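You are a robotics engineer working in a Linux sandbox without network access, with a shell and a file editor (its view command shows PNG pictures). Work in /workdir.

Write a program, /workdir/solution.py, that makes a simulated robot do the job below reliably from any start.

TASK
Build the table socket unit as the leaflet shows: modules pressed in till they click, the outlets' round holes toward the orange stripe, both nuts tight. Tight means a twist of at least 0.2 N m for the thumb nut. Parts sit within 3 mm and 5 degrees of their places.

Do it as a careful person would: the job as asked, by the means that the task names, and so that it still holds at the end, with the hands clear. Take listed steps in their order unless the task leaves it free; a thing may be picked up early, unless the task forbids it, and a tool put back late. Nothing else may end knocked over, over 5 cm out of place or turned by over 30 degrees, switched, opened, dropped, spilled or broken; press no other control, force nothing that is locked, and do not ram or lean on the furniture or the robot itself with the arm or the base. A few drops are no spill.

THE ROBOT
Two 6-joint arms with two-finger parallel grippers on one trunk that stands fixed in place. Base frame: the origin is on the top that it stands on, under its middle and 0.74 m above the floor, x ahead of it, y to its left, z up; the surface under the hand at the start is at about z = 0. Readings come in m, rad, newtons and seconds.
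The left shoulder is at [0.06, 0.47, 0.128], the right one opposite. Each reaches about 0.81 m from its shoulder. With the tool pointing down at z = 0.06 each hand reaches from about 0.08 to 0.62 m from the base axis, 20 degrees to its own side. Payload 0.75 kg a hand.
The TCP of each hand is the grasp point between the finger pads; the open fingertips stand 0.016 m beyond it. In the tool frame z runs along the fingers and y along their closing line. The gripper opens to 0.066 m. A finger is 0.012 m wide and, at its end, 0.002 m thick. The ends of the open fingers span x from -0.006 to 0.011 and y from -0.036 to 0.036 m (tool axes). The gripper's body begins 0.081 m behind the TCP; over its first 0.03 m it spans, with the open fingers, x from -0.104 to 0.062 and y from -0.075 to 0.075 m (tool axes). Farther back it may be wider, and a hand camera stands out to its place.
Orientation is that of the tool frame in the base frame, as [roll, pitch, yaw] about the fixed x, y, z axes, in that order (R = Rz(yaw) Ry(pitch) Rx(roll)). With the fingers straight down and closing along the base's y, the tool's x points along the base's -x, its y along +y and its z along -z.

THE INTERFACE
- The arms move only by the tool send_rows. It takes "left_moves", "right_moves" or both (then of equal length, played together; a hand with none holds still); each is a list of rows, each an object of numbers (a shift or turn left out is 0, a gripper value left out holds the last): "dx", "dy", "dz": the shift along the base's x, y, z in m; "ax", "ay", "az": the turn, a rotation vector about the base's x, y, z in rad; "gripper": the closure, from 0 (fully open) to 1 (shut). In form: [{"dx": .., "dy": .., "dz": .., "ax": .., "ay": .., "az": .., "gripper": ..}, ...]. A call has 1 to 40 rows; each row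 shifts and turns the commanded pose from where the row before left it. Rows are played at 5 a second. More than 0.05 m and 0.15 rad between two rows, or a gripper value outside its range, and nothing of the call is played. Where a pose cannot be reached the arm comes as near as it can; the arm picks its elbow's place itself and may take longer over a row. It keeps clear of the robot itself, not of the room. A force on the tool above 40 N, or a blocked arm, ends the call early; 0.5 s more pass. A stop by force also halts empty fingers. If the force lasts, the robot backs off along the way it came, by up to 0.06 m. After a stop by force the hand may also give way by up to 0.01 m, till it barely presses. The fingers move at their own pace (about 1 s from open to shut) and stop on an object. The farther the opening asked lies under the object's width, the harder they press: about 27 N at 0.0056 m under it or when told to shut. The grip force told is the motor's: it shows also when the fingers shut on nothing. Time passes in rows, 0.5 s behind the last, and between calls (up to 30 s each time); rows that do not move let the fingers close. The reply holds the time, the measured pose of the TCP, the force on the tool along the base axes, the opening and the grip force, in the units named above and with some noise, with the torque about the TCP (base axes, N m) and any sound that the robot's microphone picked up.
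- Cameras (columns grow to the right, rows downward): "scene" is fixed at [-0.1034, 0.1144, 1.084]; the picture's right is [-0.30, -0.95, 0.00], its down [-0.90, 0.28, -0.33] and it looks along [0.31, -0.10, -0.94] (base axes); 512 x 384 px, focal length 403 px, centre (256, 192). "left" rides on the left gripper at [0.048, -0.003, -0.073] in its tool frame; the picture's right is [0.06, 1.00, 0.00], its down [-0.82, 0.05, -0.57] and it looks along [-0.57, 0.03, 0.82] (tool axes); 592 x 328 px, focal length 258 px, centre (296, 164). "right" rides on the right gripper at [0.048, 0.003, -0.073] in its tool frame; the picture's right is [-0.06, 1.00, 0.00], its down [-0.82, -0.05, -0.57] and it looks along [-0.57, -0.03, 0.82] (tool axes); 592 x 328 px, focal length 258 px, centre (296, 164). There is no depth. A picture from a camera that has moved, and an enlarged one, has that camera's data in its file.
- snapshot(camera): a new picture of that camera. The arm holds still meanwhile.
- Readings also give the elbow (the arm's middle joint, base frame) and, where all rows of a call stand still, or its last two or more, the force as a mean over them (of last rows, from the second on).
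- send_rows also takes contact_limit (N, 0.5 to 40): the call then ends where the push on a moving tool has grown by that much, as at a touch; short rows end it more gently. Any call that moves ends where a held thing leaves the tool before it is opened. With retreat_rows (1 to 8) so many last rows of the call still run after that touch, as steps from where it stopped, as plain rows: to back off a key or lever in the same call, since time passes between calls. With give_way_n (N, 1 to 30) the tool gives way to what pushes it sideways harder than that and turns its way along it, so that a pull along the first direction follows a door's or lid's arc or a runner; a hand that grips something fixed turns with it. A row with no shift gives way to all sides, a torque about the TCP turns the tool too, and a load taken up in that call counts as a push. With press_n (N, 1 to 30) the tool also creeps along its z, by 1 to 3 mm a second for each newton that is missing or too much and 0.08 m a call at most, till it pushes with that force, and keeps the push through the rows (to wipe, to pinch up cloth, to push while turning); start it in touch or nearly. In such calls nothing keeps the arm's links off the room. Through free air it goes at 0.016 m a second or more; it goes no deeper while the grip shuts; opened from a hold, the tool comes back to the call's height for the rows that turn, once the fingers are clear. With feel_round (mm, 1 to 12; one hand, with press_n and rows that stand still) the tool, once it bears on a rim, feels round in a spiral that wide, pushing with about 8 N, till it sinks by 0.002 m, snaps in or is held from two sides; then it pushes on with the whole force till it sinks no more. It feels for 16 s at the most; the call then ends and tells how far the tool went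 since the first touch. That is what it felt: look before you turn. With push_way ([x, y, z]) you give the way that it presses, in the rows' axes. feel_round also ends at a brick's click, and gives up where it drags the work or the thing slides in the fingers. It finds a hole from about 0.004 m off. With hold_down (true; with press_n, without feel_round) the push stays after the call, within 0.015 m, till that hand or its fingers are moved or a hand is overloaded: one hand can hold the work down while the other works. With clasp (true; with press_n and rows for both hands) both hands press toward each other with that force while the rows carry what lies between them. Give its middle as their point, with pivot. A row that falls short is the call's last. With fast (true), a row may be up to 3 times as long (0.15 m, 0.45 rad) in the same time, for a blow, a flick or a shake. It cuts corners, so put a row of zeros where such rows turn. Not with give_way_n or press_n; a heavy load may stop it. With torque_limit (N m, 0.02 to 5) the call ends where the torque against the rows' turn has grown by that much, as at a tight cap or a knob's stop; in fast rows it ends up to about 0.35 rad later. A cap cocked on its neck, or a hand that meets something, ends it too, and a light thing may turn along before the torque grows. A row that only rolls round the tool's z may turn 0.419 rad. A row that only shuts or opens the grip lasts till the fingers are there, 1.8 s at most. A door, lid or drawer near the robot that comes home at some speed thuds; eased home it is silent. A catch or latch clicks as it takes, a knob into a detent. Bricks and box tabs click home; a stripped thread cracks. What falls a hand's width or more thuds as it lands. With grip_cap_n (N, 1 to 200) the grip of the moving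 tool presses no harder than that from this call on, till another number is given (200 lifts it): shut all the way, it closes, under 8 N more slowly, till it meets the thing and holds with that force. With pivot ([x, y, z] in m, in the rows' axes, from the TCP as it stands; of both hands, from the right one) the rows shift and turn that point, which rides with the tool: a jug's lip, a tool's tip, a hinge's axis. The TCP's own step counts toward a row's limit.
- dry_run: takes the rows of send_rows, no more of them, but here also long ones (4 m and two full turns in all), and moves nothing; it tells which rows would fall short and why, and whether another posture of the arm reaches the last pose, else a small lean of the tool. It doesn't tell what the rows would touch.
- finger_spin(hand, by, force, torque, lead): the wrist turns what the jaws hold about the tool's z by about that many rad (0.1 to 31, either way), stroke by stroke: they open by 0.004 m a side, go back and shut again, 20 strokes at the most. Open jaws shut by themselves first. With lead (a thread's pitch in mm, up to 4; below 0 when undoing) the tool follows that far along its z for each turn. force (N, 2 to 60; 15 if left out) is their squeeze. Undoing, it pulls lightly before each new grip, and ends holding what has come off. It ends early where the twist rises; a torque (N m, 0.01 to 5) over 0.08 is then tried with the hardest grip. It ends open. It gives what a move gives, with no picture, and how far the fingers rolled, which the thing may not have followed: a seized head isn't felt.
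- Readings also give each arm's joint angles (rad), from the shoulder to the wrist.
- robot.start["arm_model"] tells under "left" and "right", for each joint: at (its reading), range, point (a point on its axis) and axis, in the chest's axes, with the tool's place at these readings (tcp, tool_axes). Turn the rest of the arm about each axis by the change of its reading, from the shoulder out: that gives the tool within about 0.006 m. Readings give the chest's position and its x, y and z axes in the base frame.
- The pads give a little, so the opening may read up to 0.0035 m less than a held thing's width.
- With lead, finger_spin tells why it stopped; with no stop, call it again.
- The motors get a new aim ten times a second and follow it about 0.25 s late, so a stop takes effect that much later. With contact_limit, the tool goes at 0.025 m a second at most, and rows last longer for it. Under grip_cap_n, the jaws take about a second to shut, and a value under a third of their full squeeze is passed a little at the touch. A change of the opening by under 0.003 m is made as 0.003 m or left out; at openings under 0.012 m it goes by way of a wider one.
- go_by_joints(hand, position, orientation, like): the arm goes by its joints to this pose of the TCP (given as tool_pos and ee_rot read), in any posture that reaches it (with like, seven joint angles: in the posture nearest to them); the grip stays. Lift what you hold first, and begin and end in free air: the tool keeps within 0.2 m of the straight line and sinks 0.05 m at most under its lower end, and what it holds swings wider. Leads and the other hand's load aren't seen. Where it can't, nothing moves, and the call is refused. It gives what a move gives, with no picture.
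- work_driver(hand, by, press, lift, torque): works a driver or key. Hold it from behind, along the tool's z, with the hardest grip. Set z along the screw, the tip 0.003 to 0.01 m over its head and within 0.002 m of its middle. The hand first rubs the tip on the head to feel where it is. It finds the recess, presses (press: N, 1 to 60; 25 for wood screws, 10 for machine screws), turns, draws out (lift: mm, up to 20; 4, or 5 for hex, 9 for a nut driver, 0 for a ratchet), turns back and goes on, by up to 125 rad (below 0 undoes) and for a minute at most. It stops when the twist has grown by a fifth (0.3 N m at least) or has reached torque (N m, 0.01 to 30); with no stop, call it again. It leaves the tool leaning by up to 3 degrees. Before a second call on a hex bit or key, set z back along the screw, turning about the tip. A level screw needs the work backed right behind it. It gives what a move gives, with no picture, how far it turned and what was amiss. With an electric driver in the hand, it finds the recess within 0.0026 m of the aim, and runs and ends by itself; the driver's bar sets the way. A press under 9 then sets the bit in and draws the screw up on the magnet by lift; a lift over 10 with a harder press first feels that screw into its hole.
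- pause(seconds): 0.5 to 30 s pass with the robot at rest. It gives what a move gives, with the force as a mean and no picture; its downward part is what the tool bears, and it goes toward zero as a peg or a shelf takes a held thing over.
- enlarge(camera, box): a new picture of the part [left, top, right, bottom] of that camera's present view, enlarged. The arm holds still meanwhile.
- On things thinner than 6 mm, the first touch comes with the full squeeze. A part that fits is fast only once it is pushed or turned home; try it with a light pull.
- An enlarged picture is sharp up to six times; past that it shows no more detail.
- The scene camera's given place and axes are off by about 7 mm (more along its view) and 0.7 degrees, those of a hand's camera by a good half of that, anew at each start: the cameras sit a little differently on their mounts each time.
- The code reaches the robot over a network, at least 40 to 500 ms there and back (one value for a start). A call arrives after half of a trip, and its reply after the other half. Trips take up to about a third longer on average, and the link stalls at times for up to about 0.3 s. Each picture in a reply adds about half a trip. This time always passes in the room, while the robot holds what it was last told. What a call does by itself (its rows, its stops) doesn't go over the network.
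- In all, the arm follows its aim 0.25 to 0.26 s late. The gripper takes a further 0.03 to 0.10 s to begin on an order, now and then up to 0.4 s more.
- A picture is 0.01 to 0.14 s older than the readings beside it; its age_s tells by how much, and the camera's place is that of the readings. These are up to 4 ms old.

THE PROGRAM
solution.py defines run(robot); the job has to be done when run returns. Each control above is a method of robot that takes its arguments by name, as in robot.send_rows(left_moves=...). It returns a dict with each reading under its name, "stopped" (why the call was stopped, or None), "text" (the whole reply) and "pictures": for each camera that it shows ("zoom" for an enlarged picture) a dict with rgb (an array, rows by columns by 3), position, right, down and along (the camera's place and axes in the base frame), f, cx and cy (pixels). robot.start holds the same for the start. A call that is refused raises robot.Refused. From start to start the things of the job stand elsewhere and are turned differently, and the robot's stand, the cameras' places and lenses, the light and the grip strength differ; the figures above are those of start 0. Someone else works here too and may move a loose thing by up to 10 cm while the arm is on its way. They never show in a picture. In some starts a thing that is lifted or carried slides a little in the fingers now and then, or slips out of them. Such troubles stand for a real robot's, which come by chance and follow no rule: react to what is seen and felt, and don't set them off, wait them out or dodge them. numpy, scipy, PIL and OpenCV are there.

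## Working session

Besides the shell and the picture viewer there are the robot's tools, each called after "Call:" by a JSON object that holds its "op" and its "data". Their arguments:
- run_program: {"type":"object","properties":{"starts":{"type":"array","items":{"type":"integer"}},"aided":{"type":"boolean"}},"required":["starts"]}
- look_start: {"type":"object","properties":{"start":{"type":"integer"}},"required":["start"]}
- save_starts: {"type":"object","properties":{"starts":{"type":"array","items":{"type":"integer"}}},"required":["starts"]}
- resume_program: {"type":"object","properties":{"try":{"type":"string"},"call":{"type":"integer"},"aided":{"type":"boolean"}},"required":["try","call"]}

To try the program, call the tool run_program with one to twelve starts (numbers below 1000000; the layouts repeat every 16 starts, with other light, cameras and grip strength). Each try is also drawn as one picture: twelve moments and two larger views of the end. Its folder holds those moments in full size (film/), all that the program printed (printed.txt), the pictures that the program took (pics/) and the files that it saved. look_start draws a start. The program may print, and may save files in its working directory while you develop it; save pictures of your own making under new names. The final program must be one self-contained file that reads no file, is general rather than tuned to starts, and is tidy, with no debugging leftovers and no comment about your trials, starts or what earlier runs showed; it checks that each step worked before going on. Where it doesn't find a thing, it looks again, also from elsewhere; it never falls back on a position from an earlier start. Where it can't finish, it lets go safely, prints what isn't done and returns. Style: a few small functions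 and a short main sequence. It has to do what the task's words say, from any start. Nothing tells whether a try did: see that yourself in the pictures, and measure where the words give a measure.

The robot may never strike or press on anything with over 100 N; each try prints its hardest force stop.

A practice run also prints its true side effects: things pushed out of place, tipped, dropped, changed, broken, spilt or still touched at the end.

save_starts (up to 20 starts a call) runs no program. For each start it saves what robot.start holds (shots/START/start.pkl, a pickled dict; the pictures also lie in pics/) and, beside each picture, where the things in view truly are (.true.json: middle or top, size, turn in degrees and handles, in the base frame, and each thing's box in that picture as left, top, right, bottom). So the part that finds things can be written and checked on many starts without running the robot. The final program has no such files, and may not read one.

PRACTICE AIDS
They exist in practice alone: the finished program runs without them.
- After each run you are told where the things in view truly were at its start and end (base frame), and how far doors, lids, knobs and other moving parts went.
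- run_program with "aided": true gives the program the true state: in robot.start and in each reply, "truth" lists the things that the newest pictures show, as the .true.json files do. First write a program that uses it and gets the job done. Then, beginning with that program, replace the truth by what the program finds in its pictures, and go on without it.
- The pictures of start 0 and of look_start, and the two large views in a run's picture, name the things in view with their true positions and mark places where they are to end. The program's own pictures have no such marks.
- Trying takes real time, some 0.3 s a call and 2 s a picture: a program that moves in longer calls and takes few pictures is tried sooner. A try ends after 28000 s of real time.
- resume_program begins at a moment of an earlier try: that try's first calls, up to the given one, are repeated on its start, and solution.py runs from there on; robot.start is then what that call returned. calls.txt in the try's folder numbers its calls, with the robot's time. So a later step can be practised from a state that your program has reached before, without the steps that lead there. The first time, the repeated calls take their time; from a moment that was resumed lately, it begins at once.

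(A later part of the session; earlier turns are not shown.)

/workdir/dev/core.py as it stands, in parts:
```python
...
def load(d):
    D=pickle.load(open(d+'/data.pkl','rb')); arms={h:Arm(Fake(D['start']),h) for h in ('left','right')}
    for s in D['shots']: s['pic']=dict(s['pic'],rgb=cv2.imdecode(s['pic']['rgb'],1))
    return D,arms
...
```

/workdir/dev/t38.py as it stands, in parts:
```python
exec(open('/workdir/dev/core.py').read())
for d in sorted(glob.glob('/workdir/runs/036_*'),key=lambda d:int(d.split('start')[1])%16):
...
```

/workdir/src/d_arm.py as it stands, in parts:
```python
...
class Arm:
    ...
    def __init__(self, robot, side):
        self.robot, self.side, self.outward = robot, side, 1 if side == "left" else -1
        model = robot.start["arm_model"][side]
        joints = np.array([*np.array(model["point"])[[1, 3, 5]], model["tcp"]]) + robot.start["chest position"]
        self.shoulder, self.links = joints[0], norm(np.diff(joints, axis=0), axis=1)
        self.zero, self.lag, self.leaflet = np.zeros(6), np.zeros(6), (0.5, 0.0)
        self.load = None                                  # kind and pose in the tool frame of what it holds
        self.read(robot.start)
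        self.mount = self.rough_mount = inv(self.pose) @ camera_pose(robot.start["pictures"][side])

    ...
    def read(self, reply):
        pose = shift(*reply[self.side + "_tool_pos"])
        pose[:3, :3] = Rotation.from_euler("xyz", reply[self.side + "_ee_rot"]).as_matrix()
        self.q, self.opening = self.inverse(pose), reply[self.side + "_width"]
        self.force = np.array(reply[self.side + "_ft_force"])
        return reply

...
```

Call:
{"op": "run_program", "data": {"starts": [200,201,202,203,204,205,206,207,211,214,215,221], "aided": true}}

```text
start 200: the program ran to its end; ended at 1358 s after 462 calls; force stops 0; side effects: none; picture: runs/038_start200/film.png
truly, at the start (base frame, m): socket housing middle [0.262, 0.022, 0.038], turned -90.0 degrees; face plate middle [0.423, 0.022, 0.03], turned -90.0 degrees; fuse module middle [0.191, -0.176, 0.027], turned -95.0 degrees; outlet module middle [0.176, 0.239, 0.024], turned 16.0 degrees; outlet module middle [0.319, -0.174, 0.027], turned 23.0 degrees; outlet module middle [0.284, 0.405, 0.024], turned 114.0 degrees; charger module middle [0.472, -0.206, 0.027], turned -111.0 degrees; video module middle [0.178, 0.363, 0.024], turned -10.0 degrees; network module middle [0.325, 0.232, 0.027], turned -104.0 degrees; audio module middle [0.197, -0.363, 0.024], turned 66.0 degrees; thumb nut middle [0.411, 0.291, 0.018], turned -90.0 degrees; thumb nut middle [0.415, -0.307, 0.018], turned 109.0 degrees; socket kit board middle [0.34, 0.022, 0.009], turned -90.0 degrees; socket unit leaflet middle [0.615, 0.022, 0.133], turned -90.0 degrees
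truly, at the end (base frame, m): socket housing middle [0.259, 0.013, 0.038], turned -90.0 degrees; face plate middle [0.258, 0.013, 0.062], turned 90.0 degrees; fuse module middle [0.233, 0.091, 0.041], turned 0.0 degrees; outlet module middle [0.233, 0.039, 0.041], turned -90.0 degrees; outlet module middle [0.233, -0.013, 0.041], turned -90.0 degrees; outlet module middle [0.232, -0.065, 0.041], turned -90.0 degrees; charger module middle [0.285, 0.091, 0.041], turned -90.0 degrees; video module middle [0.285, 0.039, 0.041], turned 90.0 degrees; network module middle [0.285, -0.013, 0.041], turned 90.0 degrees; audio module middle [0.284, -0.065, 0.041], turned 180.0 degrees; thumb nut middle [0.259, 0.135, 0.066], turned -70.0 degrees; thumb nut middle [0.258, -0.109, 0.066], turned -70.0 degrees
The socket unit is built.

start 201: the program ran to its end; ended at 1443 s after 490 calls; force stops 0; side effects: none; picture: runs/038_start201/film.png
truly, at the start (base frame, m): socket housing middle [0.262, -0.078, 0.038], turned -90.0 degrees; face plate middle [0.423, -0.078, 0.03], turned -90.0 degrees; fuse module middle [0.181, -0.373, 0.025], turned 128.0 degrees; outlet module middle [0.233, 0.181, 0.027], turned 131.0 degrees; outlet module middle [0.325, -0.288, 0.027], turned -98.0 degrees; outlet module middle [0.268, 0.269, 0.027], turned -133.0 degrees; charger module middle [0.317, -0.408, 0.027], turned -50.0 degrees; video module middle [0.173, 0.275, 0.023], turned 1.0 degrees; network module middle [0.354, 0.125, 0.027], turned -25.0 degrees; audio module middle [0.391, -0.443, 0.027], turned 20.0 degrees; thumb nut middle [0.294, 0.1, 0.018], turned 3.0 degrees; thumb nut middle [0.5, -0.332, 0.014], turned -170.0 degrees
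truly, at the end (base frame, m): socket housing middle [0.257, -0.074, 0.038], turned -87.0 degrees; face plate middle [0.257, -0.075, 0.062], turned -87.0 degrees; fuse module middle [0.228, 0.003, 0.041], turned -88.0 degrees; outlet module middle [0.23, -0.049, 0.041], turned -87.0 degrees; outlet module middle [0.232, -0.101, 0.041], turned -87.0 degrees; outlet module middle [0.235, -0.153, 0.041], turned -87.0 degrees; charger module middle [0.28, 0.005, 0.041], turned 93.0 degrees; video module middle [0.282, -0.047, 0.041], turned 93.0 degrees; network module middle [0.284, -0.099, 0.041], turned 93.0 degrees; audio module middle [0.287, -0.151, 0.041], turned 93.0 degrees; thumb nut middle [0.252, 0.048, 0.066], turned -26.0 degrees; thumb nut middle [0.263, -0.196, 0.066], turned 169.0 degrees; socket kit board middle [0.341, -0.079, 0.009], turned -90.0 degrees
The socket unit is built.

start 202: the program ran to its end; ended at 1407 s after 506 calls; force stops 0; side effects: none; picture: runs/038_start202/film.png
truly, at the start (base frame, m): socket housing middle [0.252, 0.005, 0.038], turned -92.0 degrees; face plate middle [0.413, 0.001, 0.03], turned -92.0 degrees; fuse module middle [0.286, -0.342, 0.027], turned 72.0 degrees; outlet module middle [0.277, 0.211, 0.027], turned -87.0 degrees; outlet module middle [0.336, -0.181, 0.027], turned 68.0 degrees; charger module middle [0.212, -0.204, 0.027], turned -116.0 degrees; video module middle [0.177, 0.279, 0.025], turned -55.0 degrees; network module middle [0.466, 0.188, 0.027], turned -10.0 degrees; audio module middle [0.442, -0.221, 0.027], turned -114.0 degrees; thumb nut middle [0.31, 0.363, 0.018], turned 100.0 degrees; thumb nut middle [0.387, -0.349, 0.018], turned 97.0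 degrees; socket kit board middle [0.33, 0.003, 0.009], turned -92.0 degrees; socket unit leaflet middle [0.615, 0.022, 0.133], turned -90.0 degrees
truly, at the end (base frame, m): socket housing middle [0.251, 0.007, 0.038], turned -91.0 degrees; face plate middle [0.251, 0.006, 0.062], turned 89.0 degrees; fuse module middle [0.227, 0.085, 0.041], turned -91.0 degrees; outlet module middle [0.226, 0.033, 0.041], turned -91.0 degrees; outlet module middle [0.224, -0.019, 0.041], turned -91.0 degrees; outlet module middle [0.223, -0.071, 0.041], turned -91.0 degrees; charger module middle [0.279, 0.084, 0.041], turned 88.0 degrees; video module middle [0.278, 0.032, 0.041], turned -91.0 degrees; network module middle [0.276, -0.02, 0.041], turned 89.0 degrees; audio module middle [0.275, -0.072, 0.041], turned 89.0 degrees; thumb nut middle [0.253, 0.129, 0.066], turned 152.0 degrees; thumb nut middle [0.249, -0.115, 0.066], turned -43.0 degrees
The socket unit is built.

start 203: the program ran to its end; ended at 1277 s after 454 calls; force stops 0; side effects: none; picture: runs/038_start203/film.png
truly, at the start (base frame, m): socket housing middle [0.262, -0.028, 0.038], turned -90.0 degrees; face plate middle [0.423, -0.028, 0.03], turned -90.0 degrees; fuse module middle [0.232, -0.354, 0.027], turned 34.0 degrees; outlet module middle [0.179, 0.338, 0.025], turned -139.0 degrees; outlet module middle [0.315, -0.222, 0.027], turned 44.0 degrees; outlet module middle [0.365, 0.354, 0.024], turned -5.0 degrees; charger module middle [0.242, -0.266, 0.027], turned -16.0 degrees; video module middle [0.437, 0.293, 0.027], turned -138.0 degrees; network module middle [0.403, 0.156, 0.027], turned -10.0 degrees; audio module middle [0.348, -0.299, 0.027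], turned -133.0 degrees; thumb nut middle [0.297, 0.328, 0.018], turned 154.0 degrees; thumb nut middle [0.428, -0.331, 0.018], turned -75.0 degrees; socket kit board middle [0.34, -0.028, 0.009], turned -90.0 degrees; socket unit leaflet middle [0.612, -0.002, 0.133], turned -88.0 degrees
truly, at the end (base frame, m): socket housing middle [0.261, -0.03, 0.038], turned -90.0 degrees; face plate middle [0.261, -0.031, 0.062], turned 90.0 degrees; fuse module middle [0.236, 0.048, 0.041], turned -90.0 degrees; outlet module middle [0.235, -0.056, 0.041], turned -90.0 degrees; outlet module middle [0.235, -0.004, 0.041], turned -90.0 degrees; outlet module middle [0.235, -0.108, 0.041], turned -90.0 degrees; charger module middle [0.288, 0.048, 0.041], turned -90.0 degrees; video module middle [0.287, -0.004, 0.041], turned 90.0 degrees; network module middle [0.287, -0.056, 0.041], turned 90.0 degrees; audio module middle [0.287, -0.108, 0.041], turned -90.0 degrees; thumb nut middle [0.262, 0.092, 0.066], turned -162.0 degrees; thumb nut middle [0.261, -0.152, 0.066], turned 109.0 degrees
The socket unit is built.

start 204: the program ran to its end; ended at 31 s after 21 calls; force stops 0; side effects: none; picture: runs/038_start204/film.png
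truly, at the start (base frame, m): socket housing middle [0.259, -0.074, 0.038], turned -89.0 degrees; face plate middle [0.42, -0.07, 0.03], turned -89.0 degrees; fuse module middle [0.474, -0.383, 0.027], turned 87.0 degrees; outlet module middle [0.457, 0.239, 0.027], turned 76.0 degrees; outlet module middle [0.358, -0.26, 0.027], turned -125.0 degrees; outlet module middle [0.181, 0.306, 0.025], turned -63.0 degrees; charger module middle [0.242, -0.285, 0.027], turned 6.0 degrees; video module middle [0.21, 0.118, 0.027], turned -5.0 degrees; network module middle [0.317, 0.137, 0.027], turned -103.0 degrees; audio module middle [0.393, -0.431, 0.027], turned 125.0 degrees; thumb nut middle [0.406, 0.16, 0.018], turned -89.0 degrees; thumb nut middle [0.388, -0.366, 0.018], turned 128.0 degrees; socket kit board middle [0.337, -0.072, 0.009], turned -89.0 degrees; socket unit leaflet middle [0.617, -0.054, 0.133], turned -89.0 degrees
truly, at the end (base frame, m): socket housing middle [0.259, -0.074, 0.038], turned -89.0 degrees; face plate middle [0.42, -0.07, 0.03], turned -89.0 degrees; fuse module middle [0.474, -0.383, 0.027], turned 87.0 degrees; outlet module middle [0.457, 0.239, 0.027], turned 76.0 degrees; outlet module middle [0.358, -0.26, 0.027], turned -125.0 degrees; outlet module middle [0.181, 0.306, 0.025], turned -63.0 degrees; charger module middle [0.242, -0.285, 0.027], turned 6.0 degrees; video module middle [0.21, 0.118, 0.027], turned -5.0 degrees; network module middle [0.317, 0.137, 0.027], turned -103.0 degrees; audio module middle [0.393, -0.431, 0.027], turned 125.0 degrees; thumb nut middle [0.406, 0.16, 0.018], turned -89.0 degrees; thumb nut middle [0.388, -0.366, 0.018], turned 128.0 degrees; socket kit board middle [0.337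, -0.072, 0.009], turned -89.0 degrees; socket unit leaflet middle [0.617, -0.054, 0.133], turned -89.0 degrees
Mishap: stopped in row 18 (left hand): the arm was blocked; the commanded pose is now the measured one
Mishap: the left arm fell short
Mishap: the left arm fell short
Mishap: the left arm fell short
Mishap: the left arm fell short
Mishap: the left arm fell short
Mishap: the left arm fell short
Mishap: the left arm fell short
Mishap: the left arm fell short
Mishap: the left arm fell short
Mishap: the left arm fell short
Mishap: the left arm fell short
Mishap: the left arm fell short
Mishap: the left arm fell short
Mishap: the left arm fell short
Mishap: the left arm fell short
Mishap: the left arm fell short
Mishap: the left arm fell short
Mishap: the left arm fell short
Mishap: the left arm fell short
Not built in: charger, video, network, audio, fuse, outlet, outlet, outlet, plate, nut, nut.

start 205: the program ran to its end; ended at 1380 s after 500 calls; force stops 0; side effects: none; picture: runs/038_start205/film.png
truly, at the start (base frame, m): socket housing middle [0.19, 0.097, 0.036], turned -77.0 degrees; face plate middle [0.423, 0.022, 0.03], turned -90.0 degrees; fuse module middle [0.239, -0.329, 0.027], turned 163.0 degrees; outlet module middle [0.418, 0.34, 0.027], turned 3.0 degrees; outlet module middle [0.335, -0.18, 0.027], turned -132.0 degrees; outlet module middle [0.32, 0.404, 0.024], turned 119.0 degrees; charger module middle [0.178, -0.203, 0.025], turned -134.0 degrees; video module middle [0.217, 0.289, 0.027], turned -2.0 degrees; network module middle [0.325, 0.232, 0.027], turned -104.0 degrees; audio module middle [0.481, -0.251, 0.027], turned -117.0 degrees; thumb nut middle [0.248, 0.384, 0.018], turned 75.0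 degrees; thumb nut middle [0.414, -0.26, 0.018], turned 68.0 degrees; socket kit board middle [0.34, 0.022, 0.009], turned -90.0 degrees; socket unit leaflet middle [0.617, 0.031, 0.133], turned -90.0 degrees
truly, at the end (base frame, m): socket housing middle [0.189, 0.099, 0.036], turned -78.0 degrees; face plate middle [0.187, 0.099, 0.06], turned -78.0 degrees; fuse module middle [0.148, 0.17, 0.035], turned 102.0 degrees; outlet module middle [0.179, 0.018, 0.038], turned -78.0 degrees; outlet module middle [0.169, 0.069, 0.037], turned -78.0 degrees; outlet module middle [0.158, 0.12, 0.036], turned -78.0 degrees; charger module middle [0.198, 0.181, 0.041], turned 102.0 degrees; video module middle [0.209, 0.13, 0.042], turned -78.0 degrees; network module middle [0.22, 0.079, 0.042], turned 102.0 degrees; audio module middle [0.23, 0.028, 0.043], turned -168.0 degrees; thumb nut middle [0.161, 0.219, 0.062], turned 118.0 degrees; thumb nut middle [0.211, -0.02, 0.066], turned -90.0 degrees
Mishap: stopped in row 4 (left hand): the held thing left the tool; the commanded pose is now the measured one
Mishap: stopped in row 4 (left hand): the held thing left the tool; the commanded pose is now the measured one
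The socket unit is built.

start 206: the program ran to its end; ended at 1373 s after 472 calls; force stops 0; side effects: none; picture: runs/038_start206/film.png
truly, at the start (base frame, m): socket housing middle [0.229, 0.037, 0.038], turned 105.0 degrees; face plate middle [0.42, 0.021, 0.03], turned -90.0 degrees; fuse module middle [0.209, -0.321, 0.027], turned 111.0 degrees; outlet module middle [0.237, 0.232, 0.027], turned -6.0 degrees; outlet module middle [0.321, -0.188, 0.027], turned -98.0 degrees; outlet module middle [0.438, 0.276, 0.027], turned -45.0 degrees; charger module middle [0.287, -0.274, 0.027], turned 106.0 degrees; video module middle [0.441, 0.362, 0.027], turned 113.0 degrees; network module middle [0.344, 0.231, 0.027], turned 174.0 degrees; audio module middle [0.477, -0.284, 0.027], turned -54.0 degrees; thumb nut middle [0.385, -0.342, 0.018], turned 106.0 degrees; socket kit board middle [0.337, 0.022, 0.009], turned -90.0 degrees; socket unit leaflet middle [0.615, 0.022, 0.133], turned -90.0 degrees
truly, at the end (base frame, m): socket housing middle [0.229, 0.037, 0.038], turned 105.0 degrees; face plate middle [0.23, 0.036, 0.062], turned 105.0 degrees; fuse module middle [0.275, -0.032, 0.041], turned -165.0 degrees; outlet module middle [0.247, 0.068, 0.041], turned 105.0 degrees; outlet module middle [0.261, 0.018, 0.041], turned 105.0 degrees; outlet module middle [0.233, 0.119, 0.041], turned 105.0 degrees; charger module middle [0.224, -0.046, 0.041], turned -75.0 degrees; video module middle [0.211, 0.005, 0.041], turned -75.0 degrees; network module middle [0.197, 0.055, 0.041], turned -75.0 degrees; audio module middle [0.183, 0.105, 0.041], turned -75.0 degrees; thumb nut middle [0.197, 0.154, 0.066], turned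 74.0 degrees; thumb nut middle [0.261, -0.081, 0.066], turned -55.0 degrees
The socket unit is built.

start 207: the program ran to its end; ended at 1378 s after 495 calls; force stops 0; side effects: none; picture: runs/038_start207/film.png
truly, at the start (base frame, m): socket housing middle [0.197, 0.04, 0.036], turned -130.0 degrees; face plate middle [0.417, 0.032, 0.03], turned -90.0 degrees; fuse module middle [0.199, -0.313, 0.027], turned 160.0 degrees; outlet module middle [0.369, 0.329, 0.027], turned 1.0 degrees; outlet module middle [0.421, -0.176, 0.027], turned 79.0 degrees; outlet module middle [0.202, 0.338, 0.027], turned -91.0 degrees; charger module middle [0.198, -0.185, 0.027], turned 26.0 degrees; video module middle [0.318, 0.41, 0.025], turned -174.0 degrees; network module middle [0.407, 0.218, 0.027], turned 180.0 degrees; audio module middle [0.394, -0.329, 0.027], turned -177.0 degrees; thumb nut middle [0.446, 0.338, 0.018], turned 24.0 degrees; thumb nut middle [0.447, -0.268, 0.018], turned -72.0 degrees; socket kit board middle [0.334, 0.031, 0.009], turned -90.0 degrees; socket unit leaflet middle [0.606, -0.019, 0.133], turned -91.0 degrees
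truly, at the end (base frame, m): socket housing middle [0.191, 0.037, 0.036], turned -128.0 degrees; face plate middle [0.19, 0.037, 0.06], turned -128.0 degrees; fuse module middle [0.218, 0.115, 0.041], turned -38.0 degrees; outlet module middle [0.123, -0.008, 0.036], turned -128.0 degrees; outlet module middle [0.155, 0.033, 0.038], turned -128.0 degrees; outlet module middle [0.186, 0.074, 0.039], turned -128.0 degrees; charger module middle [0.259, 0.083, 0.043], turned -128.0 degrees; video module middle [0.228, 0.042, 0.041], turned 52.0 degrees; network module middle [0.196, 0.001, 0.04], turned 53.0 degrees; audio module middle [0.164, -0.04, 0.038], turned -128.0 degrees; thumb nut middle [0.264, 0.134, 0.068], turned 27.0 degrees; thumb nut middle [0.115, -0.059, 0.06], turned -51.0 degrees
The socket unit is built.

start 211: the program ran to its end; ended at 1611 s after 565 calls; force stops 0; side effects: none; picture: runs/038_start211/film.png
truly, at the start (base frame, m): socket housing middle [0.191, 0.014, 0.036], turned -83.0 degrees; face plate middle [0.423, 0.022, 0.03], turned -90.0 degrees; fuse module middle [0.309, -0.338, 0.027], turned -14.0 degrees; outlet module middle [0.438, 0.316, 0.027], turned 74.0 degrees; outlet module middle [0.41, -0.173, 0.027], turned 178.0 degrees; outlet module middle [0.32, 0.383, 0.027], turned 136.0 degrees; charger module middle [0.174, -0.24, 0.023], turned -94.0 degrees; video module middle [0.249, 0.302, 0.027], turned -90.0 degrees; network module middle [0.31, 0.224, 0.027], turned -77.0 degrees; audio module middle [0.319, -0.25, 0.027], turned 131.0 degrees; thumb nut middle [0.442, -0.23, 0.018], turned 2.0 degrees; socket kit board middle [0.34, 0.022, 0.009], turned -90.0 degrees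; socket unit leaflet middle [0.615, 0.029, 0.133], turned -89.0 degrees
truly, at the end (base frame, m): socket housing middle [0.175, 0.004, 0.034], turned -88.0 degrees; face plate middle [0.172, 0.004, 0.058], turned 92.0 degrees; fuse module middle [0.146, 0.081, 0.035], turned -88.0 degrees; outlet module middle [0.151, -0.075, 0.035], turned -88.0 degrees; outlet module middle [0.148, 0.029, 0.035], turned -88.0 degrees; outlet module middle [0.15, -0.023, 0.035], turned -88.0 degrees; charger module middle [0.198, 0.083, 0.04], turned 92.0 degrees; video module middle [0.2, 0.031, 0.04], turned 91.0 degrees; network module middle [0.201, -0.021, 0.04], turned 92.0 degrees; audio module middle [0.203, -0.073, 0.041], turned -178.0 degrees; thumb nut middle [0.169, 0.126, 0.062], turned -41.0 degrees; thumb nut middle [0.176, -0.118, 0.063], turned -158.0 degrees
Mishap: stopped in row 4 (left hand): the held thing left the tool; the commanded pose is now the measured one
The socket unit is built.

start 214: the program ran to its end; ended at 1511 s after 484 calls; force stops 0; side effects: none; picture: runs/038_start214/film.png
truly, at the start (base frame, m): socket housing middle [0.196, -0.057, 0.036], turned -97.0 degrees; face plate middle [0.425, -0.091, 0.03], turned -90.0 degrees; fuse module middle [0.273, -0.376, 0.027], turned -162.0 degrees; outlet module middle [0.323, 0.22, 0.027], turned 10.0 degrees; outlet module middle [0.35, -0.275, 0.027], turned -131.0 degrees; outlet module middle [0.416, 0.207, 0.027], turned 162.0 degrees; charger module middle [0.35, -0.416, 0.027], turned 169.0 degrees; video module middle [0.199, 0.227, 0.027], turned 161.0 degrees; network module middle [0.328, 0.119, 0.027], turned -104.0 degrees; audio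 module middle [0.273, -0.457, 0.027], turned 75.0 degrees; thumb nut middle [0.394, 0.266, 0.018], turned -93.0 degrees; thumb nut middle [0.254, -0.278, 0.018], turned 178.0 degrees
truly, at the end (base frame, m): socket housing middle [0.189, -0.063, 0.035], turned -99.0 degrees; face plate middle [0.186, -0.063, 0.06], turned -99.0 degrees; fuse module middle [0.175, 0.018, 0.037], turned -99.0 degrees; outlet module middle [0.167, -0.033, 0.037], turned -99.0 degrees; outlet module middle [0.159, -0.084, 0.036], turned -99.0 degrees; outlet module middle [0.151, -0.136, 0.035], turned -99.0 degrees; charger module middle [0.226, 0.01, 0.043], turned -99.0 degrees; video module middle [0.218, -0.041, 0.042], turned -99.0 degrees; network module middle [0.21, -0.092, 0.041], turned 81.0 degrees; audio module middle [0.202, -0.144, 0.04], turned 81.0 degrees; thumb nut middle [0.205, 0.058, 0.065], turned 158.0 degrees; thumb nut middle [0.167, -0.183, 0.062], turned 68.0 degrees; socket kit board middle [0.342, -0.091, 0.009], turned -90.0 degrees
Mishap: the nut is no longer where it was
The socket unit is built.

start 215: the program ran to its end; ended at 1451 s after 478 calls; force stops 0; side effects: none; picture: runs/038_start215/film.png
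truly, at the start (base frame, m): socket housing middle [0.191, 0.018, 0.036], turned -77.0 degrees; face plate middle [0.423, 0.022, 0.03], turned -90.0 degrees; fuse module middle [0.204, -0.342, 0.027], turned 48.0 degrees; outlet module middle [0.21, 0.302, 0.027], turned 159.0 degrees; outlet module middle [0.392, -0.192, 0.027], turned 92.0 degrees; outlet module middle [0.298, 0.345, 0.027], turned -10.0 degrees; charger module middle [0.298, -0.268, 0.027], turned -30.0 degrees; video module middle [0.375, 0.406, 0.024], turned -142.0 degrees; network module middle [0.365, 0.228, 0.027], turned 12.0 degrees; audio module middle [0.469, -0.237, 0.027], turned 88.0 degrees; thumb nut middle [0.468, 0.242, 0.018], turned 180.0 degrees; thumb nut middle [0.202, -0.228, 0.018], turned -144.0 degrees; socket kit board middle [0.34, 0.022, 0.009], turned -90.0 degrees; socket unit leaflet middle [0.611, 0.065, 0.133], turned -89.0 degrees
truly, at the end (base frame, m): socket housing middle [0.187, 0.014, 0.036], turned -79.0 degrees; face plate middle [0.184, 0.014, 0.06], turned 101.0 degrees; fuse module middle [0.147, 0.086, 0.035], turned -79.0 degrees; outlet module middle [0.157, 0.035, 0.036], turned -79.0 degrees; outlet module middle [0.167, -0.016, 0.037], turned -79.0 degrees; outlet module middle [0.177, -0.067, 0.038], turned -79.0 degrees; charger module middle [0.198, 0.096, 0.041], turned -79.0 degrees; video module middle [0.208, 0.045, 0.041], turned 101.0 degrees; network module middle [0.217, -0.007, 0.042], turned 101.0 degrees; audio module middle [0.227, -0.058, 0.043], turned 11.0 degrees; thumb nut middle [0.161, 0.134, 0.062], turned -92.0 degrees; thumb nut middle [0.208, -0.106, 0.066], turned 29.0 degrees
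Mishap: the network is no longer where it was
The socket unit is built.

start 221: the program ran to its end; ended at 1363 s after 472 calls; force stops 0; side effects: none; picture: runs/038_start221/film.png
truly, at the start (base frame, m): socket housing middle [0.19, 0.097, 0.036], turned -77.0 degrees; face plate middle [0.423, 0.022, 0.03], turned -90.0 degrees; fuse module middle [0.239, -0.329, 0.027], turned 163.0 degrees; outlet module middle [0.418, 0.34, 0.027], turned 3.0 degrees; outlet module middle [0.335, -0.18, 0.027], turned -132.0 degrees; outlet module middle [0.32, 0.404, 0.024], turned 119.0 degrees; charger module middle [0.178, -0.203, 0.025], turned -134.0 degrees; video module middle [0.217, 0.289, 0.027], turned -2.0 degrees; network module middle [0.325, 0.232, 0.027], turned -104.0 degrees; audio module middle [0.481, -0.251, 0.027], turned -117.0 degrees; thumb nut middle [0.248, 0.384, 0.018], turned 75.0 degrees; thumb nut middle [0.414, -0.26, 0.018], turned 68.0 degrees; socket kit board middle [0.34, 0.022, 0.009], turned -90.0 degrees; socket unit leaflet middle [0.617, 0.031, 0.133], turned -90.0 degrees
truly, at the end (base frame, m): socket housing middle [0.183, 0.092, 0.035], turned -80.0 degrees; face plate middle [0.18, 0.092, 0.06], turned 100.0 degrees; fuse module middle [0.143, 0.164, 0.035], turned 11.0 degrees; outlet module middle [0.171, 0.01, 0.037], turned -80.0 degrees; outlet module middle [0.162, 0.062, 0.037], turned -79.0 degrees; outlet module middle [0.153, 0.113, 0.036], turned -80.0 degrees; charger module middle [0.194, 0.173, 0.04], turned 100.0 degrees; video module middle [0.204, 0.122, 0.041], turned -80.0 degrees; network module middle [0.213, 0.071, 0.042], turned 100.0 degrees; audio module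 middle [0.222, 0.02, 0.043], turned -170.0 degrees; thumb nut middle [0.159, 0.212, 0.062], turned 117.0 degrees; thumb nut middle [0.202, -0.028, 0.065], turned -92.0 degrees
The socket unit is built.
```

```bash
cd /workdir; head -c 3000 runs/038_start204/log.txt; head -60 runs/038_start204/replies.txt | cut -c1-250; ls runs/038_start204 runs/038_start204/pics; head -5 runs/038_start204/calls.txt | cut -c1-1500
```

```text
[0] ===== get_bearings 0
[8]   # 2 send_rows stops so far: 1 | stopped in row 18 (left hand): the arm was blocked; the commanded pose is now the measured one
[8] TROUBLE stopped in row 18 (left hand): the arm was blocked; the commanded pose is now the measured one
[8] ===== get_bearings 1
[9]   # 3 send_rows left hand out of reach, approached as far as the arm can: row 1 (row 1: joint 3, 5 at its end (1 is at the shoulder); short by 0.016 m and 0.017 rad) | stops so far: 1
[9] TROUBLE the left arm fell short
[9] ===== get_bearings 2
[10]   # 4 send_rows left hand out of reach, approached as far as the arm can: row 1 (row 1: joint 3, 5 at its end (1 is at the shoulder); short by 0.014 m and 0.0 rad) | stops so far: 1
[10] TROUBLE the left arm fell short
[10] ===== get_bearings 3
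[12]   # 5 send_rows left hand out of reach, approached as far as the arm can: row 1 (row 1: joint 3, 5 at its end (1 is at the shoulder); short by 0.014 m and 0.0 rad) | stops so far: 1
[12] TROUBLE the left arm fell short
[12] ===== get_bearings 4
[13]   # 6 send_rows left hand out of reach, approached as far as the arm can: row 1 (row 1: joint 3, 5 at its end (1 is at the shoulder); short by 0.014 m and 0.0 rad) | stops so far: 1
[13] TROUBLE the left arm fell short
[13] ===== get_bearings 5
[14]   # 7 send_rows left hand out of reach, approached as far as the arm can: row 1 (row 1: joint 3, 5 at its end (1 is at the shoulder); short by 0.013 m and 0.0 rad) | stops so far: 1
[14] TROUBLE the left arm fell short
[14] ===== get_bearings 6
[15]   # 8 send_rows left hand out of reach, approached as far as the arm can: row 1 (row 1: joint 3, 5 at its end (1 is at the shoulder); short by 0.013 m and 0.0 rad) | stops so far: 1
[15] TROUBLE the left arm fell short
[15] ===== get_bearings 7
[16]   # 9 send_rows left hand out of reach, approached as far as the arm can: row 1 (row 1: joint 3, 5 at its end (1 is at the shoulder); short by 0.014 m and 0.0 rad) | stops so far: 1
[16] TROUBLE the left arm fell short
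[16] ===== get_bearings 8
[17]   # 10 send_rows left hand out of reach, approached as far as the arm can: row 1 (row 1: joint 3, 5 at its end (1 is at the shoulder); short by 0.014 m and 0.0 rad) | stops so far: 1
[17] TROUBLE the left arm fell short
[17] ===== get_bearings 9
[18]   # 11 send_rows left hand out of reach, approached as far as the arm can: row 1 (row 1: joint 3, 5 at its end (1 is at the shoulder); short by 0.014 m and 0.0 rad) | stops so far: 1
[18] TROUBLE the left arm fell short
[18] ===== stand_clear 0
[20]   # 12 send_rows left hand out of reach, approached as far as the arm can: row 1 (row 1: joint 3, 5 at its end (1 is at the shoulder); short by 0.013 m and 0.0 rad) | stops so far: 1
[20] TROUBLE the left arm fell short
[20] ===== stand_clear 1
[21]   # 13 send_rows left hand out of reach, approached as far as the arm can: row 1 (row 1: joint 3, 5 at its end (1 is at the shoulder); short by 0.013 m and 0.0 rad) | stops so far: 1
[21] TROUBLE the left ## 1 send_rows {'right_moves': 10}
clock: 2.8
left_tool_pos: [0.2881, 0.0008, 0.2333]
left_ee_rot: [3.135, -0.005, 3.137]
left_ft_force: [-0.4, 0.5, 0.5]
left_mean force: [-0.37, 0.94, -0.03]
left_wrist_torque: [0.11, 0.05, 0.01]
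left_width: 0.066
left_gripper_force: 0.1
left_joint angles: [1.117, 0.867, 0.0, 0.155, 0.003, 2.128, 1.114]
left_elbow: [0.177, 0.2301, 0.277]
right_tool_pos: [0.2988, -0.4498, 0.2479]
right_ee_rot: [3.135, -0.25, 3.14]
right_ft_force: [1.5, 0.3, 0.6]
right_mean force: [2.48, 0.32, 0.87]
right_wrist_torque: [-0.03, -0.09, -0.01]
right_width: 0.066
right_gripper_force: 0.0
right_joint angles: [0.065, -0.232, 0.0, 1.777, 0.024, 1.845, 0.07]
right_elbow: [0.0491, -0.471, 0.4339]
right joints allow a turn about the tool's z of: [2.967, -2.967]
chest position: [-0.0002, -0.0, 0.1281]
chest axes: [[1.0, 0.0, 0.0], [0.0, 1.0, 0.0], [0.0, 0.0, 1.0]]
## 2 send_rows {'left_moves': 18}
clock: 7.9
left_tool_pos: [0.3836, 0.0754, 0.2561]
left_ee_rot: [-3.105, -0.019, -3.137]
left_ft_force: [-1.9, 2.8, -1.8]
left_mean force: [0.97, -0.82, -1.23]
left_wrist_torque: [0.03, 0.02, 0.0]
left_width: 0.066
left_gripper_force: 0.1
left_joint angles: [0.869, 0.88, 0.0, 0.037, 0.047, 2.21, 0.902]
left_elbow: [0.234, 0.2639, 0.273]
right_tool_pos: [0.2984, -0.45, 0.2479]
right_ee_rot: [3.135, -0.25, 3.14]
right_ft_force: [1.2, 0.3, 0.3]
right_mean force: [1.21, 0.46, 0.16]
right_wrist_torque: [-0.03, 0.02, -0.01]
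right_width: 0.066
right_gripper_force: 0.1
right_joint angles: [0.065, -0.232, 0.0, 1.778, 0.024, 1.847, 0.07]
right_elbow: [0.0491, -0.471, 0.4339]
left joints allow a turn about the tool's z of: [0.0, 0.0]
chest position: [-0.0002, -0.0, 0.1281]
chest axes: [[1.0, 0.0, 0.0], [0.0, 1.0, 0.0], [0.0, 0.0, 1.0]]
stops so far: 1
stopped in row 18 (left hand): the arm was blocked; the commanded pose is now the measured one
## 3 send_rows {'left_moves': 17}
clock: 9.1
left_tool_pos: [0.3836, 0.0754, 0.256]
left_ee_rot: [-3.105, -0.019, -3.137]
left_ft_force: [-1.7, 1.6, -1.3]
left_wrist_torque: [0.02, 0.05, -0.01]
left_width: 0.066
left_gripper_force: 0.0
left_joint angles: [0.869, 0.88, 0.0, 0.037, 0.047, 2.21, 0.902]
left_elbow: [0.234, 0.2639, 0.273]
left hand out of reach, approached as far as the arm can: row 1 (row 1: joint 3, 5 at its end (1 is at the shoulder); short by 0.016 m and 0.017 rad)
right_tool_pos: [0.2984, -0.45, 0.2479]
runs/038_start204:
calls.txt
film
film.png
log.txt
pics
printed.txt
replies.txt
solution.py

runs/038_start204/pics:
000_left.json
000_left.png
000_right.json
000_right.png
000_scene.json
000_scene.png
1 2.8 s send_rows
2 7.9 s send_rows
3 9.1 s send_rows
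4 10.2 s send_rows
5 11.5 s send_rows
```

View /workdir/runs/038_start204/film.png

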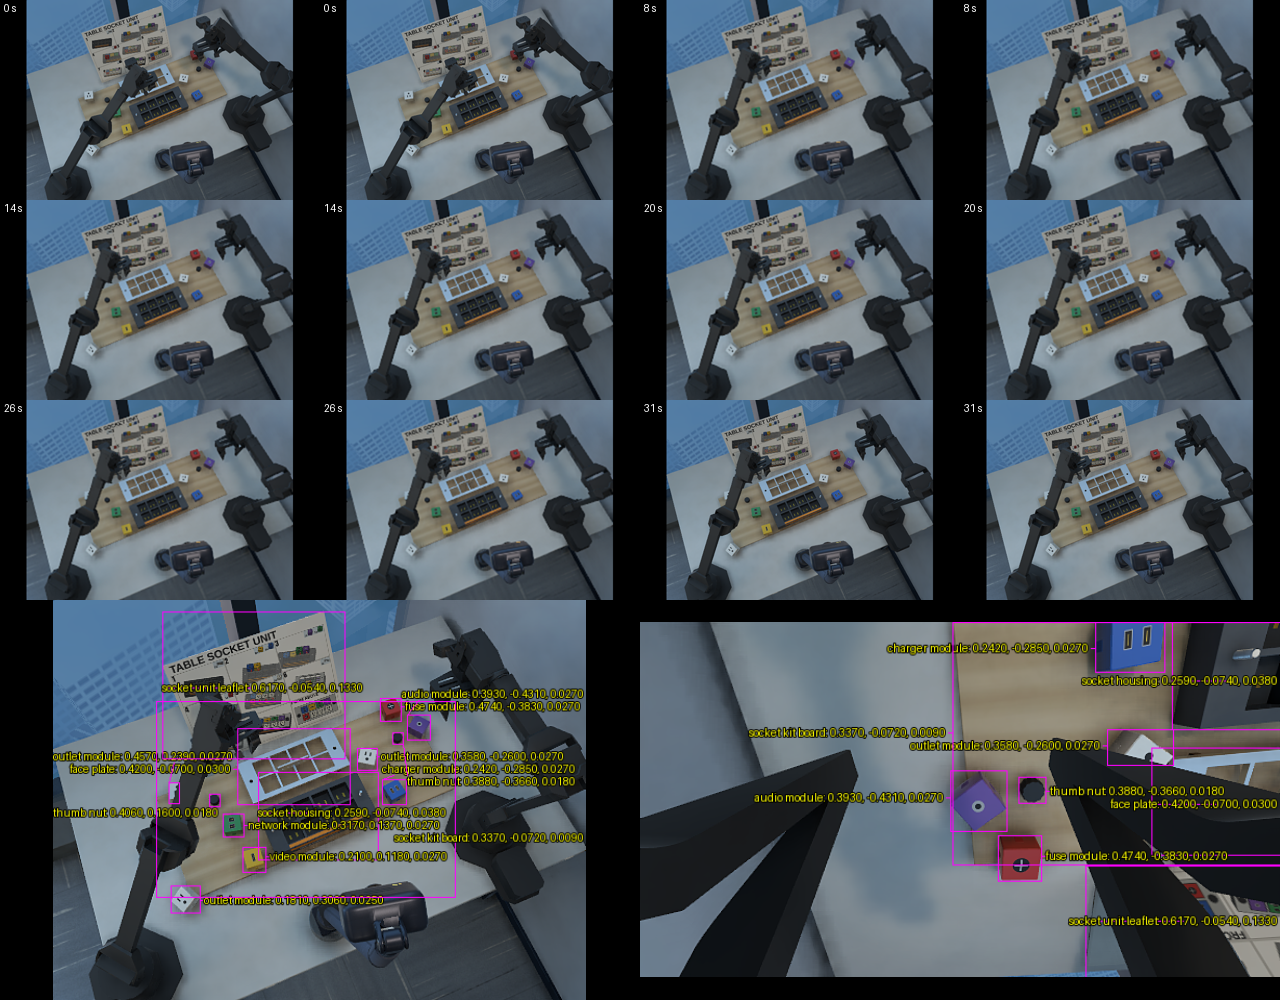

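Call:
{"op": "save_starts", "data": {"starts": [204,108]}}

```text
shots/204: start.pkl, pics/000_scene.true.json, pics/000_right.true.json, pics/000_left.true.json
shots/108: start.pkl, pics/000_scene.true.json, pics/000_right.true.json, pics/000_left.true.json
```

Call:
{"op": "save_starts", "data": {"starts": [300,301,302,303,304,305,306,307,308,309,310,311,312,313,314,315,316,332,348,364]}}

```text
shots/300: start.pkl, pics/000_scene.true.json, pics/000_right.true.json, pics/000_left.true.json
shots/301: start.pkl, pics/000_scene.true.json, pics/000_right.true.json, pics/000_left.true.json
shots/302: start.pkl, pics/000_scene.true.json, pics/000_right.true.json, pics/000_left.true.json
shots/303: start.pkl, pics/000_scene.true.json, pics/000_right.true.json, pics/000_left.true.json
shots/304: start.pkl, pics/000_scene.true.json, pics/000_right.true.json, pics/000_left.true.json
shots/305: start.pkl, pics/000_scene.true.json, pics/000_right.true.json, pics/000_left.true.json
shots/306: start.pkl, pics/000_scene.true.json, pics/000_right.true.json, pics/000_left.true.json
shots/307: start.pkl, pics/000_scene.true.json, pics/000_right.true.json, pics/000_left.true.json
shots/308: start.pkl, pics/000_scene.true.json, pics/000_right.true.json, pics/000_left.true.json
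shots/309: start.pkl, pics/000_scene.true.json, pics/000_right.true.json, pics/000_left.true.json
shots/310: start.pkl, pics/000_scene.true.json, pics/000_right.true.json, pics/000_left.true.json
shots/311: start.pkl, pics/000_scene.true.json, pics/000_right.true.json, pics/000_left.true.json
shots/312: start.pkl, pics/000_scene.true.json, pics/000_right.true.json, pics/000_left.true.json
shots/313: start.pkl, pics/000_scene.true.json, pics/000_right.true.json, pics/000_left.true.json
shots/314: start.pkl, pics/000_scene.true.json, pics/000_right.true.json, pics/000_left.true.json
shots/315: start.pkl, pics/000_scene.true.json, pics/000_right.true.json, pics/000_left.true.json
shots/316: start.pkl, pics/000_scene.true.json, pics/000_right.true.json, pics/000_left.true.json
shots/332: start.pkl, pics/000_scene.true.json, pics/000_right.true.json, pics/000_left.true.json
shots/348: start.pkl, pics/000_scene.true.json, pics/000_right.true.json, pics/000_left.true.json
shots/364: start.pkl, pics/000_scene.true.json, pics/000_right.true.json, pics/000_left.true.json
```

```bash
cd /workdir && cat > dev/t41.py <<'F'
exec(open('/workdir/dev/core.py').read())
R=[]
for d in glob.glob('/workdir/shots/*/start.pkl'):
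    s=pickle.load(open(d,'rb')); n=int(d.split('/')[-2])
    R.append((n%16,n,[np.round(s[h+'_tool_pos'],2).tolist() for h in('left','right')],[np.round(s[h+'_joint angles'],2).tolist() for h in('left','right')]))
for r in sorted(R): print(str(r).replace(' ',''))
s=pickle.load(open('/workdir/shots/204/start.pkl','rb')); print(s['arm_model']['left'])
F
python dev/t41.py
```

```text
(0,0,[[0.4,0.47,0.2],[0.36,-0.41,0.32]],[[-0.0,-0.07,0.0,1.73,0.0,1.49,-0.0],[0.2,-0.13,0.0,1.39,-0.0,1.89,0.2]])
(0,304,[[0.29,0.01,0.23],[0.31,-0.32,0.28]],[[1.11,0.7,0.0,0.48,0.0,1.97,1.1],[0.53,-0.2,0.0,1.63,-0.0,1.72,0.52]])
(1,1,[[0.35,0.04,0.23],[0.32,-0.27,0.29]],[[0.98,0.77,0.0,0.36,0.0,2.03,0.97],[0.66,-0.05,0.0,1.42,0.0,1.79,0.66]])
(1,305,[[0.28,0.05,0.26],[0.39,-0.26,0.23]],[[1.08,0.48,0.0,0.75,0.0,1.92,1.07],[0.57,0.13,0.0,1.4,-0.0,1.63,0.57]])
(2,2,[[0.34,0.07,0.25],[0.3,-0.19,0.26]],[[0.95,0.56,0.0,0.68,0.0,1.93,0.94],[0.87,0.03,0.0,1.44,-0.0,1.69,0.86]])
(2,306,[[0.35,0.05,0.23],[0.39,-0.26,0.23]],[[0.96,0.63,0.0,0.62,0.0,1.91,0.96],[0.57,0.12,0.0,1.41,-0.0,1.63,0.57]])
(3,3,[[0.33,0.12,0.25],[0.31,-0.17,0.23]],[[0.91,0.31,0.0,1.06,0.0,1.78,0.9],[0.88,0.12,0.0,1.4,0.0,1.63,0.87]])
(3,307,[[0.33,0.11,0.23],[0.31,-0.16,0.28]],[[0.92,0.35,0.0,1.08,0.0,1.73,0.91],[0.88,0.18,0.0,1.18,0.0,1.8,0.88]])
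(4,4,[[0.35,0.06,0.23],[0.32,-0.27,0.31]],[[0.96,0.59,0.0,0.68,0.0,1.88,0.95],[0.66,-0.07,0.0,1.39,0.0,1.84,0.65]])
(4,308,[[0.34,0.07,0.23],[0.31,-0.17,0.23]],[[0.95,0.51,0.0,0.82,0.0,1.83,0.94],[0.88,0.1,0.0,1.43,0.0,1.63,0.87]])
(5,5,[[0.34,0.09,0.23],[0.29,-0.21,0.28]],[[0.94,0.45,0.0,0.93,0.0,1.78,0.93],[0.86,-0.01,0.0,1.42,0.0,1.75,0.86]])
(5,309,[[0.33,0.13,0.23],[0.39,-0.26,0.23]],[[0.91,0.29,0.0,1.17,0.0,1.7,0.9],[0.56,0.12,0.0,1.41,0.0,1.63,0.55]])
(6,6,[[0.4,0.47,0.28],[0.31,-0.46,0.29]],[[-0.0,-0.05,0.0,1.46,-0.0,1.75,-0.0],[0.06,-0.32,0.0,1.71,0.0,1.77,0.06]])
(6,310,[[0.4,0.47,0.28],[0.29,-0.38,0.28]],[[-0.0,-0.05,0.0,1.47,-0.0,1.74,-0.0],[0.38,-0.34,0.0,1.74,0.0,1.76,0.37]])
(7,7,[[0.28,0.08,0.28],[0.36,-0.21,0.23]],[[1.06,0.38,0.0,0.87,0.0,1.91,1.06],[0.71,0.14,0.0,1.37,0.0,1.64,0.71]])
(7,311,[[0.33,0.12,0.26],[0.31,-0.17,0.26]],[[0.91,0.35,0.0,0.98,0.0,1.83,0.91],[0.88,0.14,0.0,1.29,0.0,1.73,0.87]])
(8,8,[[0.28,0.08,0.28],[0.33,-0.26,0.26]],[[1.06,0.37,0.0,0.88,0.0,1.91,1.06],[0.66,-0.05,0.0,1.51,-0.0,1.7,0.66]])
(8,312,[[0.35,0.06,0.23],[0.35,-0.27,0.23]],[[0.96,0.6,0.0,0.67,0.0,1.89,0.96],[0.6,-0.01,0.0,1.57,-0.0,1.6,0.6]])
(9,9,[[0.4,0.47,0.25],[0.33,-0.44,0.26]],[[-0.0,-0.06,0.0,1.56,-0.0,1.66,-0.0],[0.11,-0.29,0.0,1.77,-0.0,1.67,0.11]])
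(9,313,[[0.4,0.47,0.2],[0.27,-0.32,0.36]],[[-0.0,-0.07,0.0,1.73,-0.0,1.49,-0.0],[0.62,-0.25,0.0,1.38,-0.0,2.02,0.62]])
(10,10,[[0.27,0.09,0.29],[0.29,-0.2,0.28]],[[1.06,0.32,0.0,0.94,0.0,1.9,1.05],[0.86,0.01,0.0,1.38,-0.0,1.77,0.86]])
(10,314,[[0.34,0.1,0.23],[0.39,-0.26,0.23]],[[0.92,0.37,0.0,1.04,0.0,1.74,0.92],[0.57,0.12,0.0,1.4,0.0,1.63,0.57]])
(11,11,[[0.34,0.08,0.26],[0.3,-0.19,0.28]],[[0.94,0.5,0.0,0.75,0.0,1.91,0.93],[0.86,0.04,0.0,1.34,0.0,1.78,0.86]])
(11,315,[[0.35,0.05,0.23],[0.28,-0.21,0.31]],[[0.96,0.63,0.0,0.62,0.0,1.91,0.96],[0.86,-0.02,0.0,1.31,0.0,1.86,0.85]])
(12,12,[[0.29,0.03,0.23],[0.39,-0.41,0.29]],[[1.1,0.58,0.0,0.7,0.0,1.87,1.09],[0.2,-0.06,0.0,1.42,0.0,1.79,0.2]])
(12,108,[[0.4,0.47,0.29],[0.32,-0.26,0.3]],[[0.0,-0.04,0.0,1.42,-0.0,1.79,-0.0],[0.66,-0.05,0.0,1.4,0.0,1.8,0.66]])
(12,204,[[0.29,0.0,0.23],[0.28,-0.31,0.36]],[[1.12,0.87,0.0,0.17,0.0,2.12,1.11],[0.62,-0.2,0.0,1.35,0.0,2.0,0.62]])
(12,300,[[0.4,0.47,0.29],[0.32,-0.27,0.3]],[[0.0,-0.04,0.0,1.41,-0.0,1.79,-0.0],[0.65,-0.09,0.0,1.44,0.0,1.8,0.65]])
(12,316,[[0.4,0.47,0.26],[0.3,-0.36,0.26]],[[0.0,-0.06,0.0,1.56,-0.0,1.66,-0.0],[0.44,-0.28,0.0,1.76,-0.0,1.68,0.44]])
(12,332,[[0.4,0.47,0.23],[0.42,-0.34,0.23]],[[0.0,-0.07,0.0,1.66,-0.0,1.57,-0.0],[0.36,0.09,0.0,1.45,-0.0,1.62,0.36]])
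(12,348,[[0.29,0.02,0.26],[0.3,-0.29,0.33]],[[1.1,0.72,0.0,0.36,0.0,2.08,1.09],[0.64,-0.12,0.0,1.37,-0.0,1.91,0.64]])
(12,364,[[0.35,0.04,0.23],[0.27,-0.32,0.34]],[[0.98,0.74,0.0,0.42,0.0,2.0,0.97],[0.62,-0.26,0.0,1.45,0.0,1.96,0.62]])
(13,13,[[0.32,0.14,0.27],[0.34,-0.09,0.23]],[[0.9,0.26,0.0,1.09,0.0,1.81,0.89],[0.93,0.43,0.0,0.96,0.0,1.77,0.93]])
(13,301,[[0.33,0.13,0.23],[0.32,-0.15,0.23]],[[0.91,0.28,0.0,1.18,0.0,1.7,0.9],[0.89,0.19,0.0,1.31,0.0,1.66,0.88]])
(14,14,[[0.35,0.05,0.23],[0.31,-0.16,0.23]],[[0.96,0.63,0.0,0.62,0.0,1.92,0.96],[0.88,0.14,0.0,1.38,0.0,1.64,0.87]])
(14,302,[[0.34,0.08,0.23],[0.3,-0.19,0.27]],[[0.94,0.48,0.0,0.88,0.0,1.8,0.94],[0.87,0.04,0.0,1.38,-0.0,1.73,0.86]])
(15,15,[[0.34,0.1,0.23],[0.31,-0.17,0.28]],[[0.92,0.38,0.0,1.03,0.0,1.75,0.92],[0.88,0.14,0.0,1.22,0.0,1.79,0.87]])
(15,303,[[0.34,0.09,0.23],[0.32,-0.15,0.28]],[[0.93,0.44,0.0,0.94,0.0,1.78,0.93],[0.89,0.22,0.0,1.12,0.0,1.82,0.88]])
{'at': [1.11736, 0.8676, 0.0, 0.16703, 0.00297, 2.12197, 1.11317], 'range': [[-3.05433, 3.05433], [-1.81514, 1.22173], [0.0, 0.0], [0.03491, 3.10669], [-3.05433, 3.05433], [-1.8326, 2.19911], [-3.05433, 3.05433]], 'point': [[0.06, 0.47, -0.048], [0.06, 0.47, 0.0], [0.06, 0.47, 0.0], [0.1771, 0.2297, 0.1486], [0.2524, 0.0751, 0.2508], [0.29, -0.0022, 0.3019], [0.2891, -0.0009, 0.1972]], 'axis': [[0.0, 0.0, -1.0], [0.899, 0.438, 0.0], [0.0, 0.0, 0.0], [0.899, 0.438, 0.0], [-0.3765, 0.7728, -0.5109], [0.8996, 0.4367, -0.0025], [0.0088, -0.0124, 0.9999]], 'slides': [False, False, False, False, False, False, False], 'tcp': [0.2884, 0.0003, 0.1022], 'tool_axes': [[-1.0, 0.0049, 0.0081], [0.005, 0.9999, 0.0124], [-0.008, 0.0124, -0.9999]]}
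```

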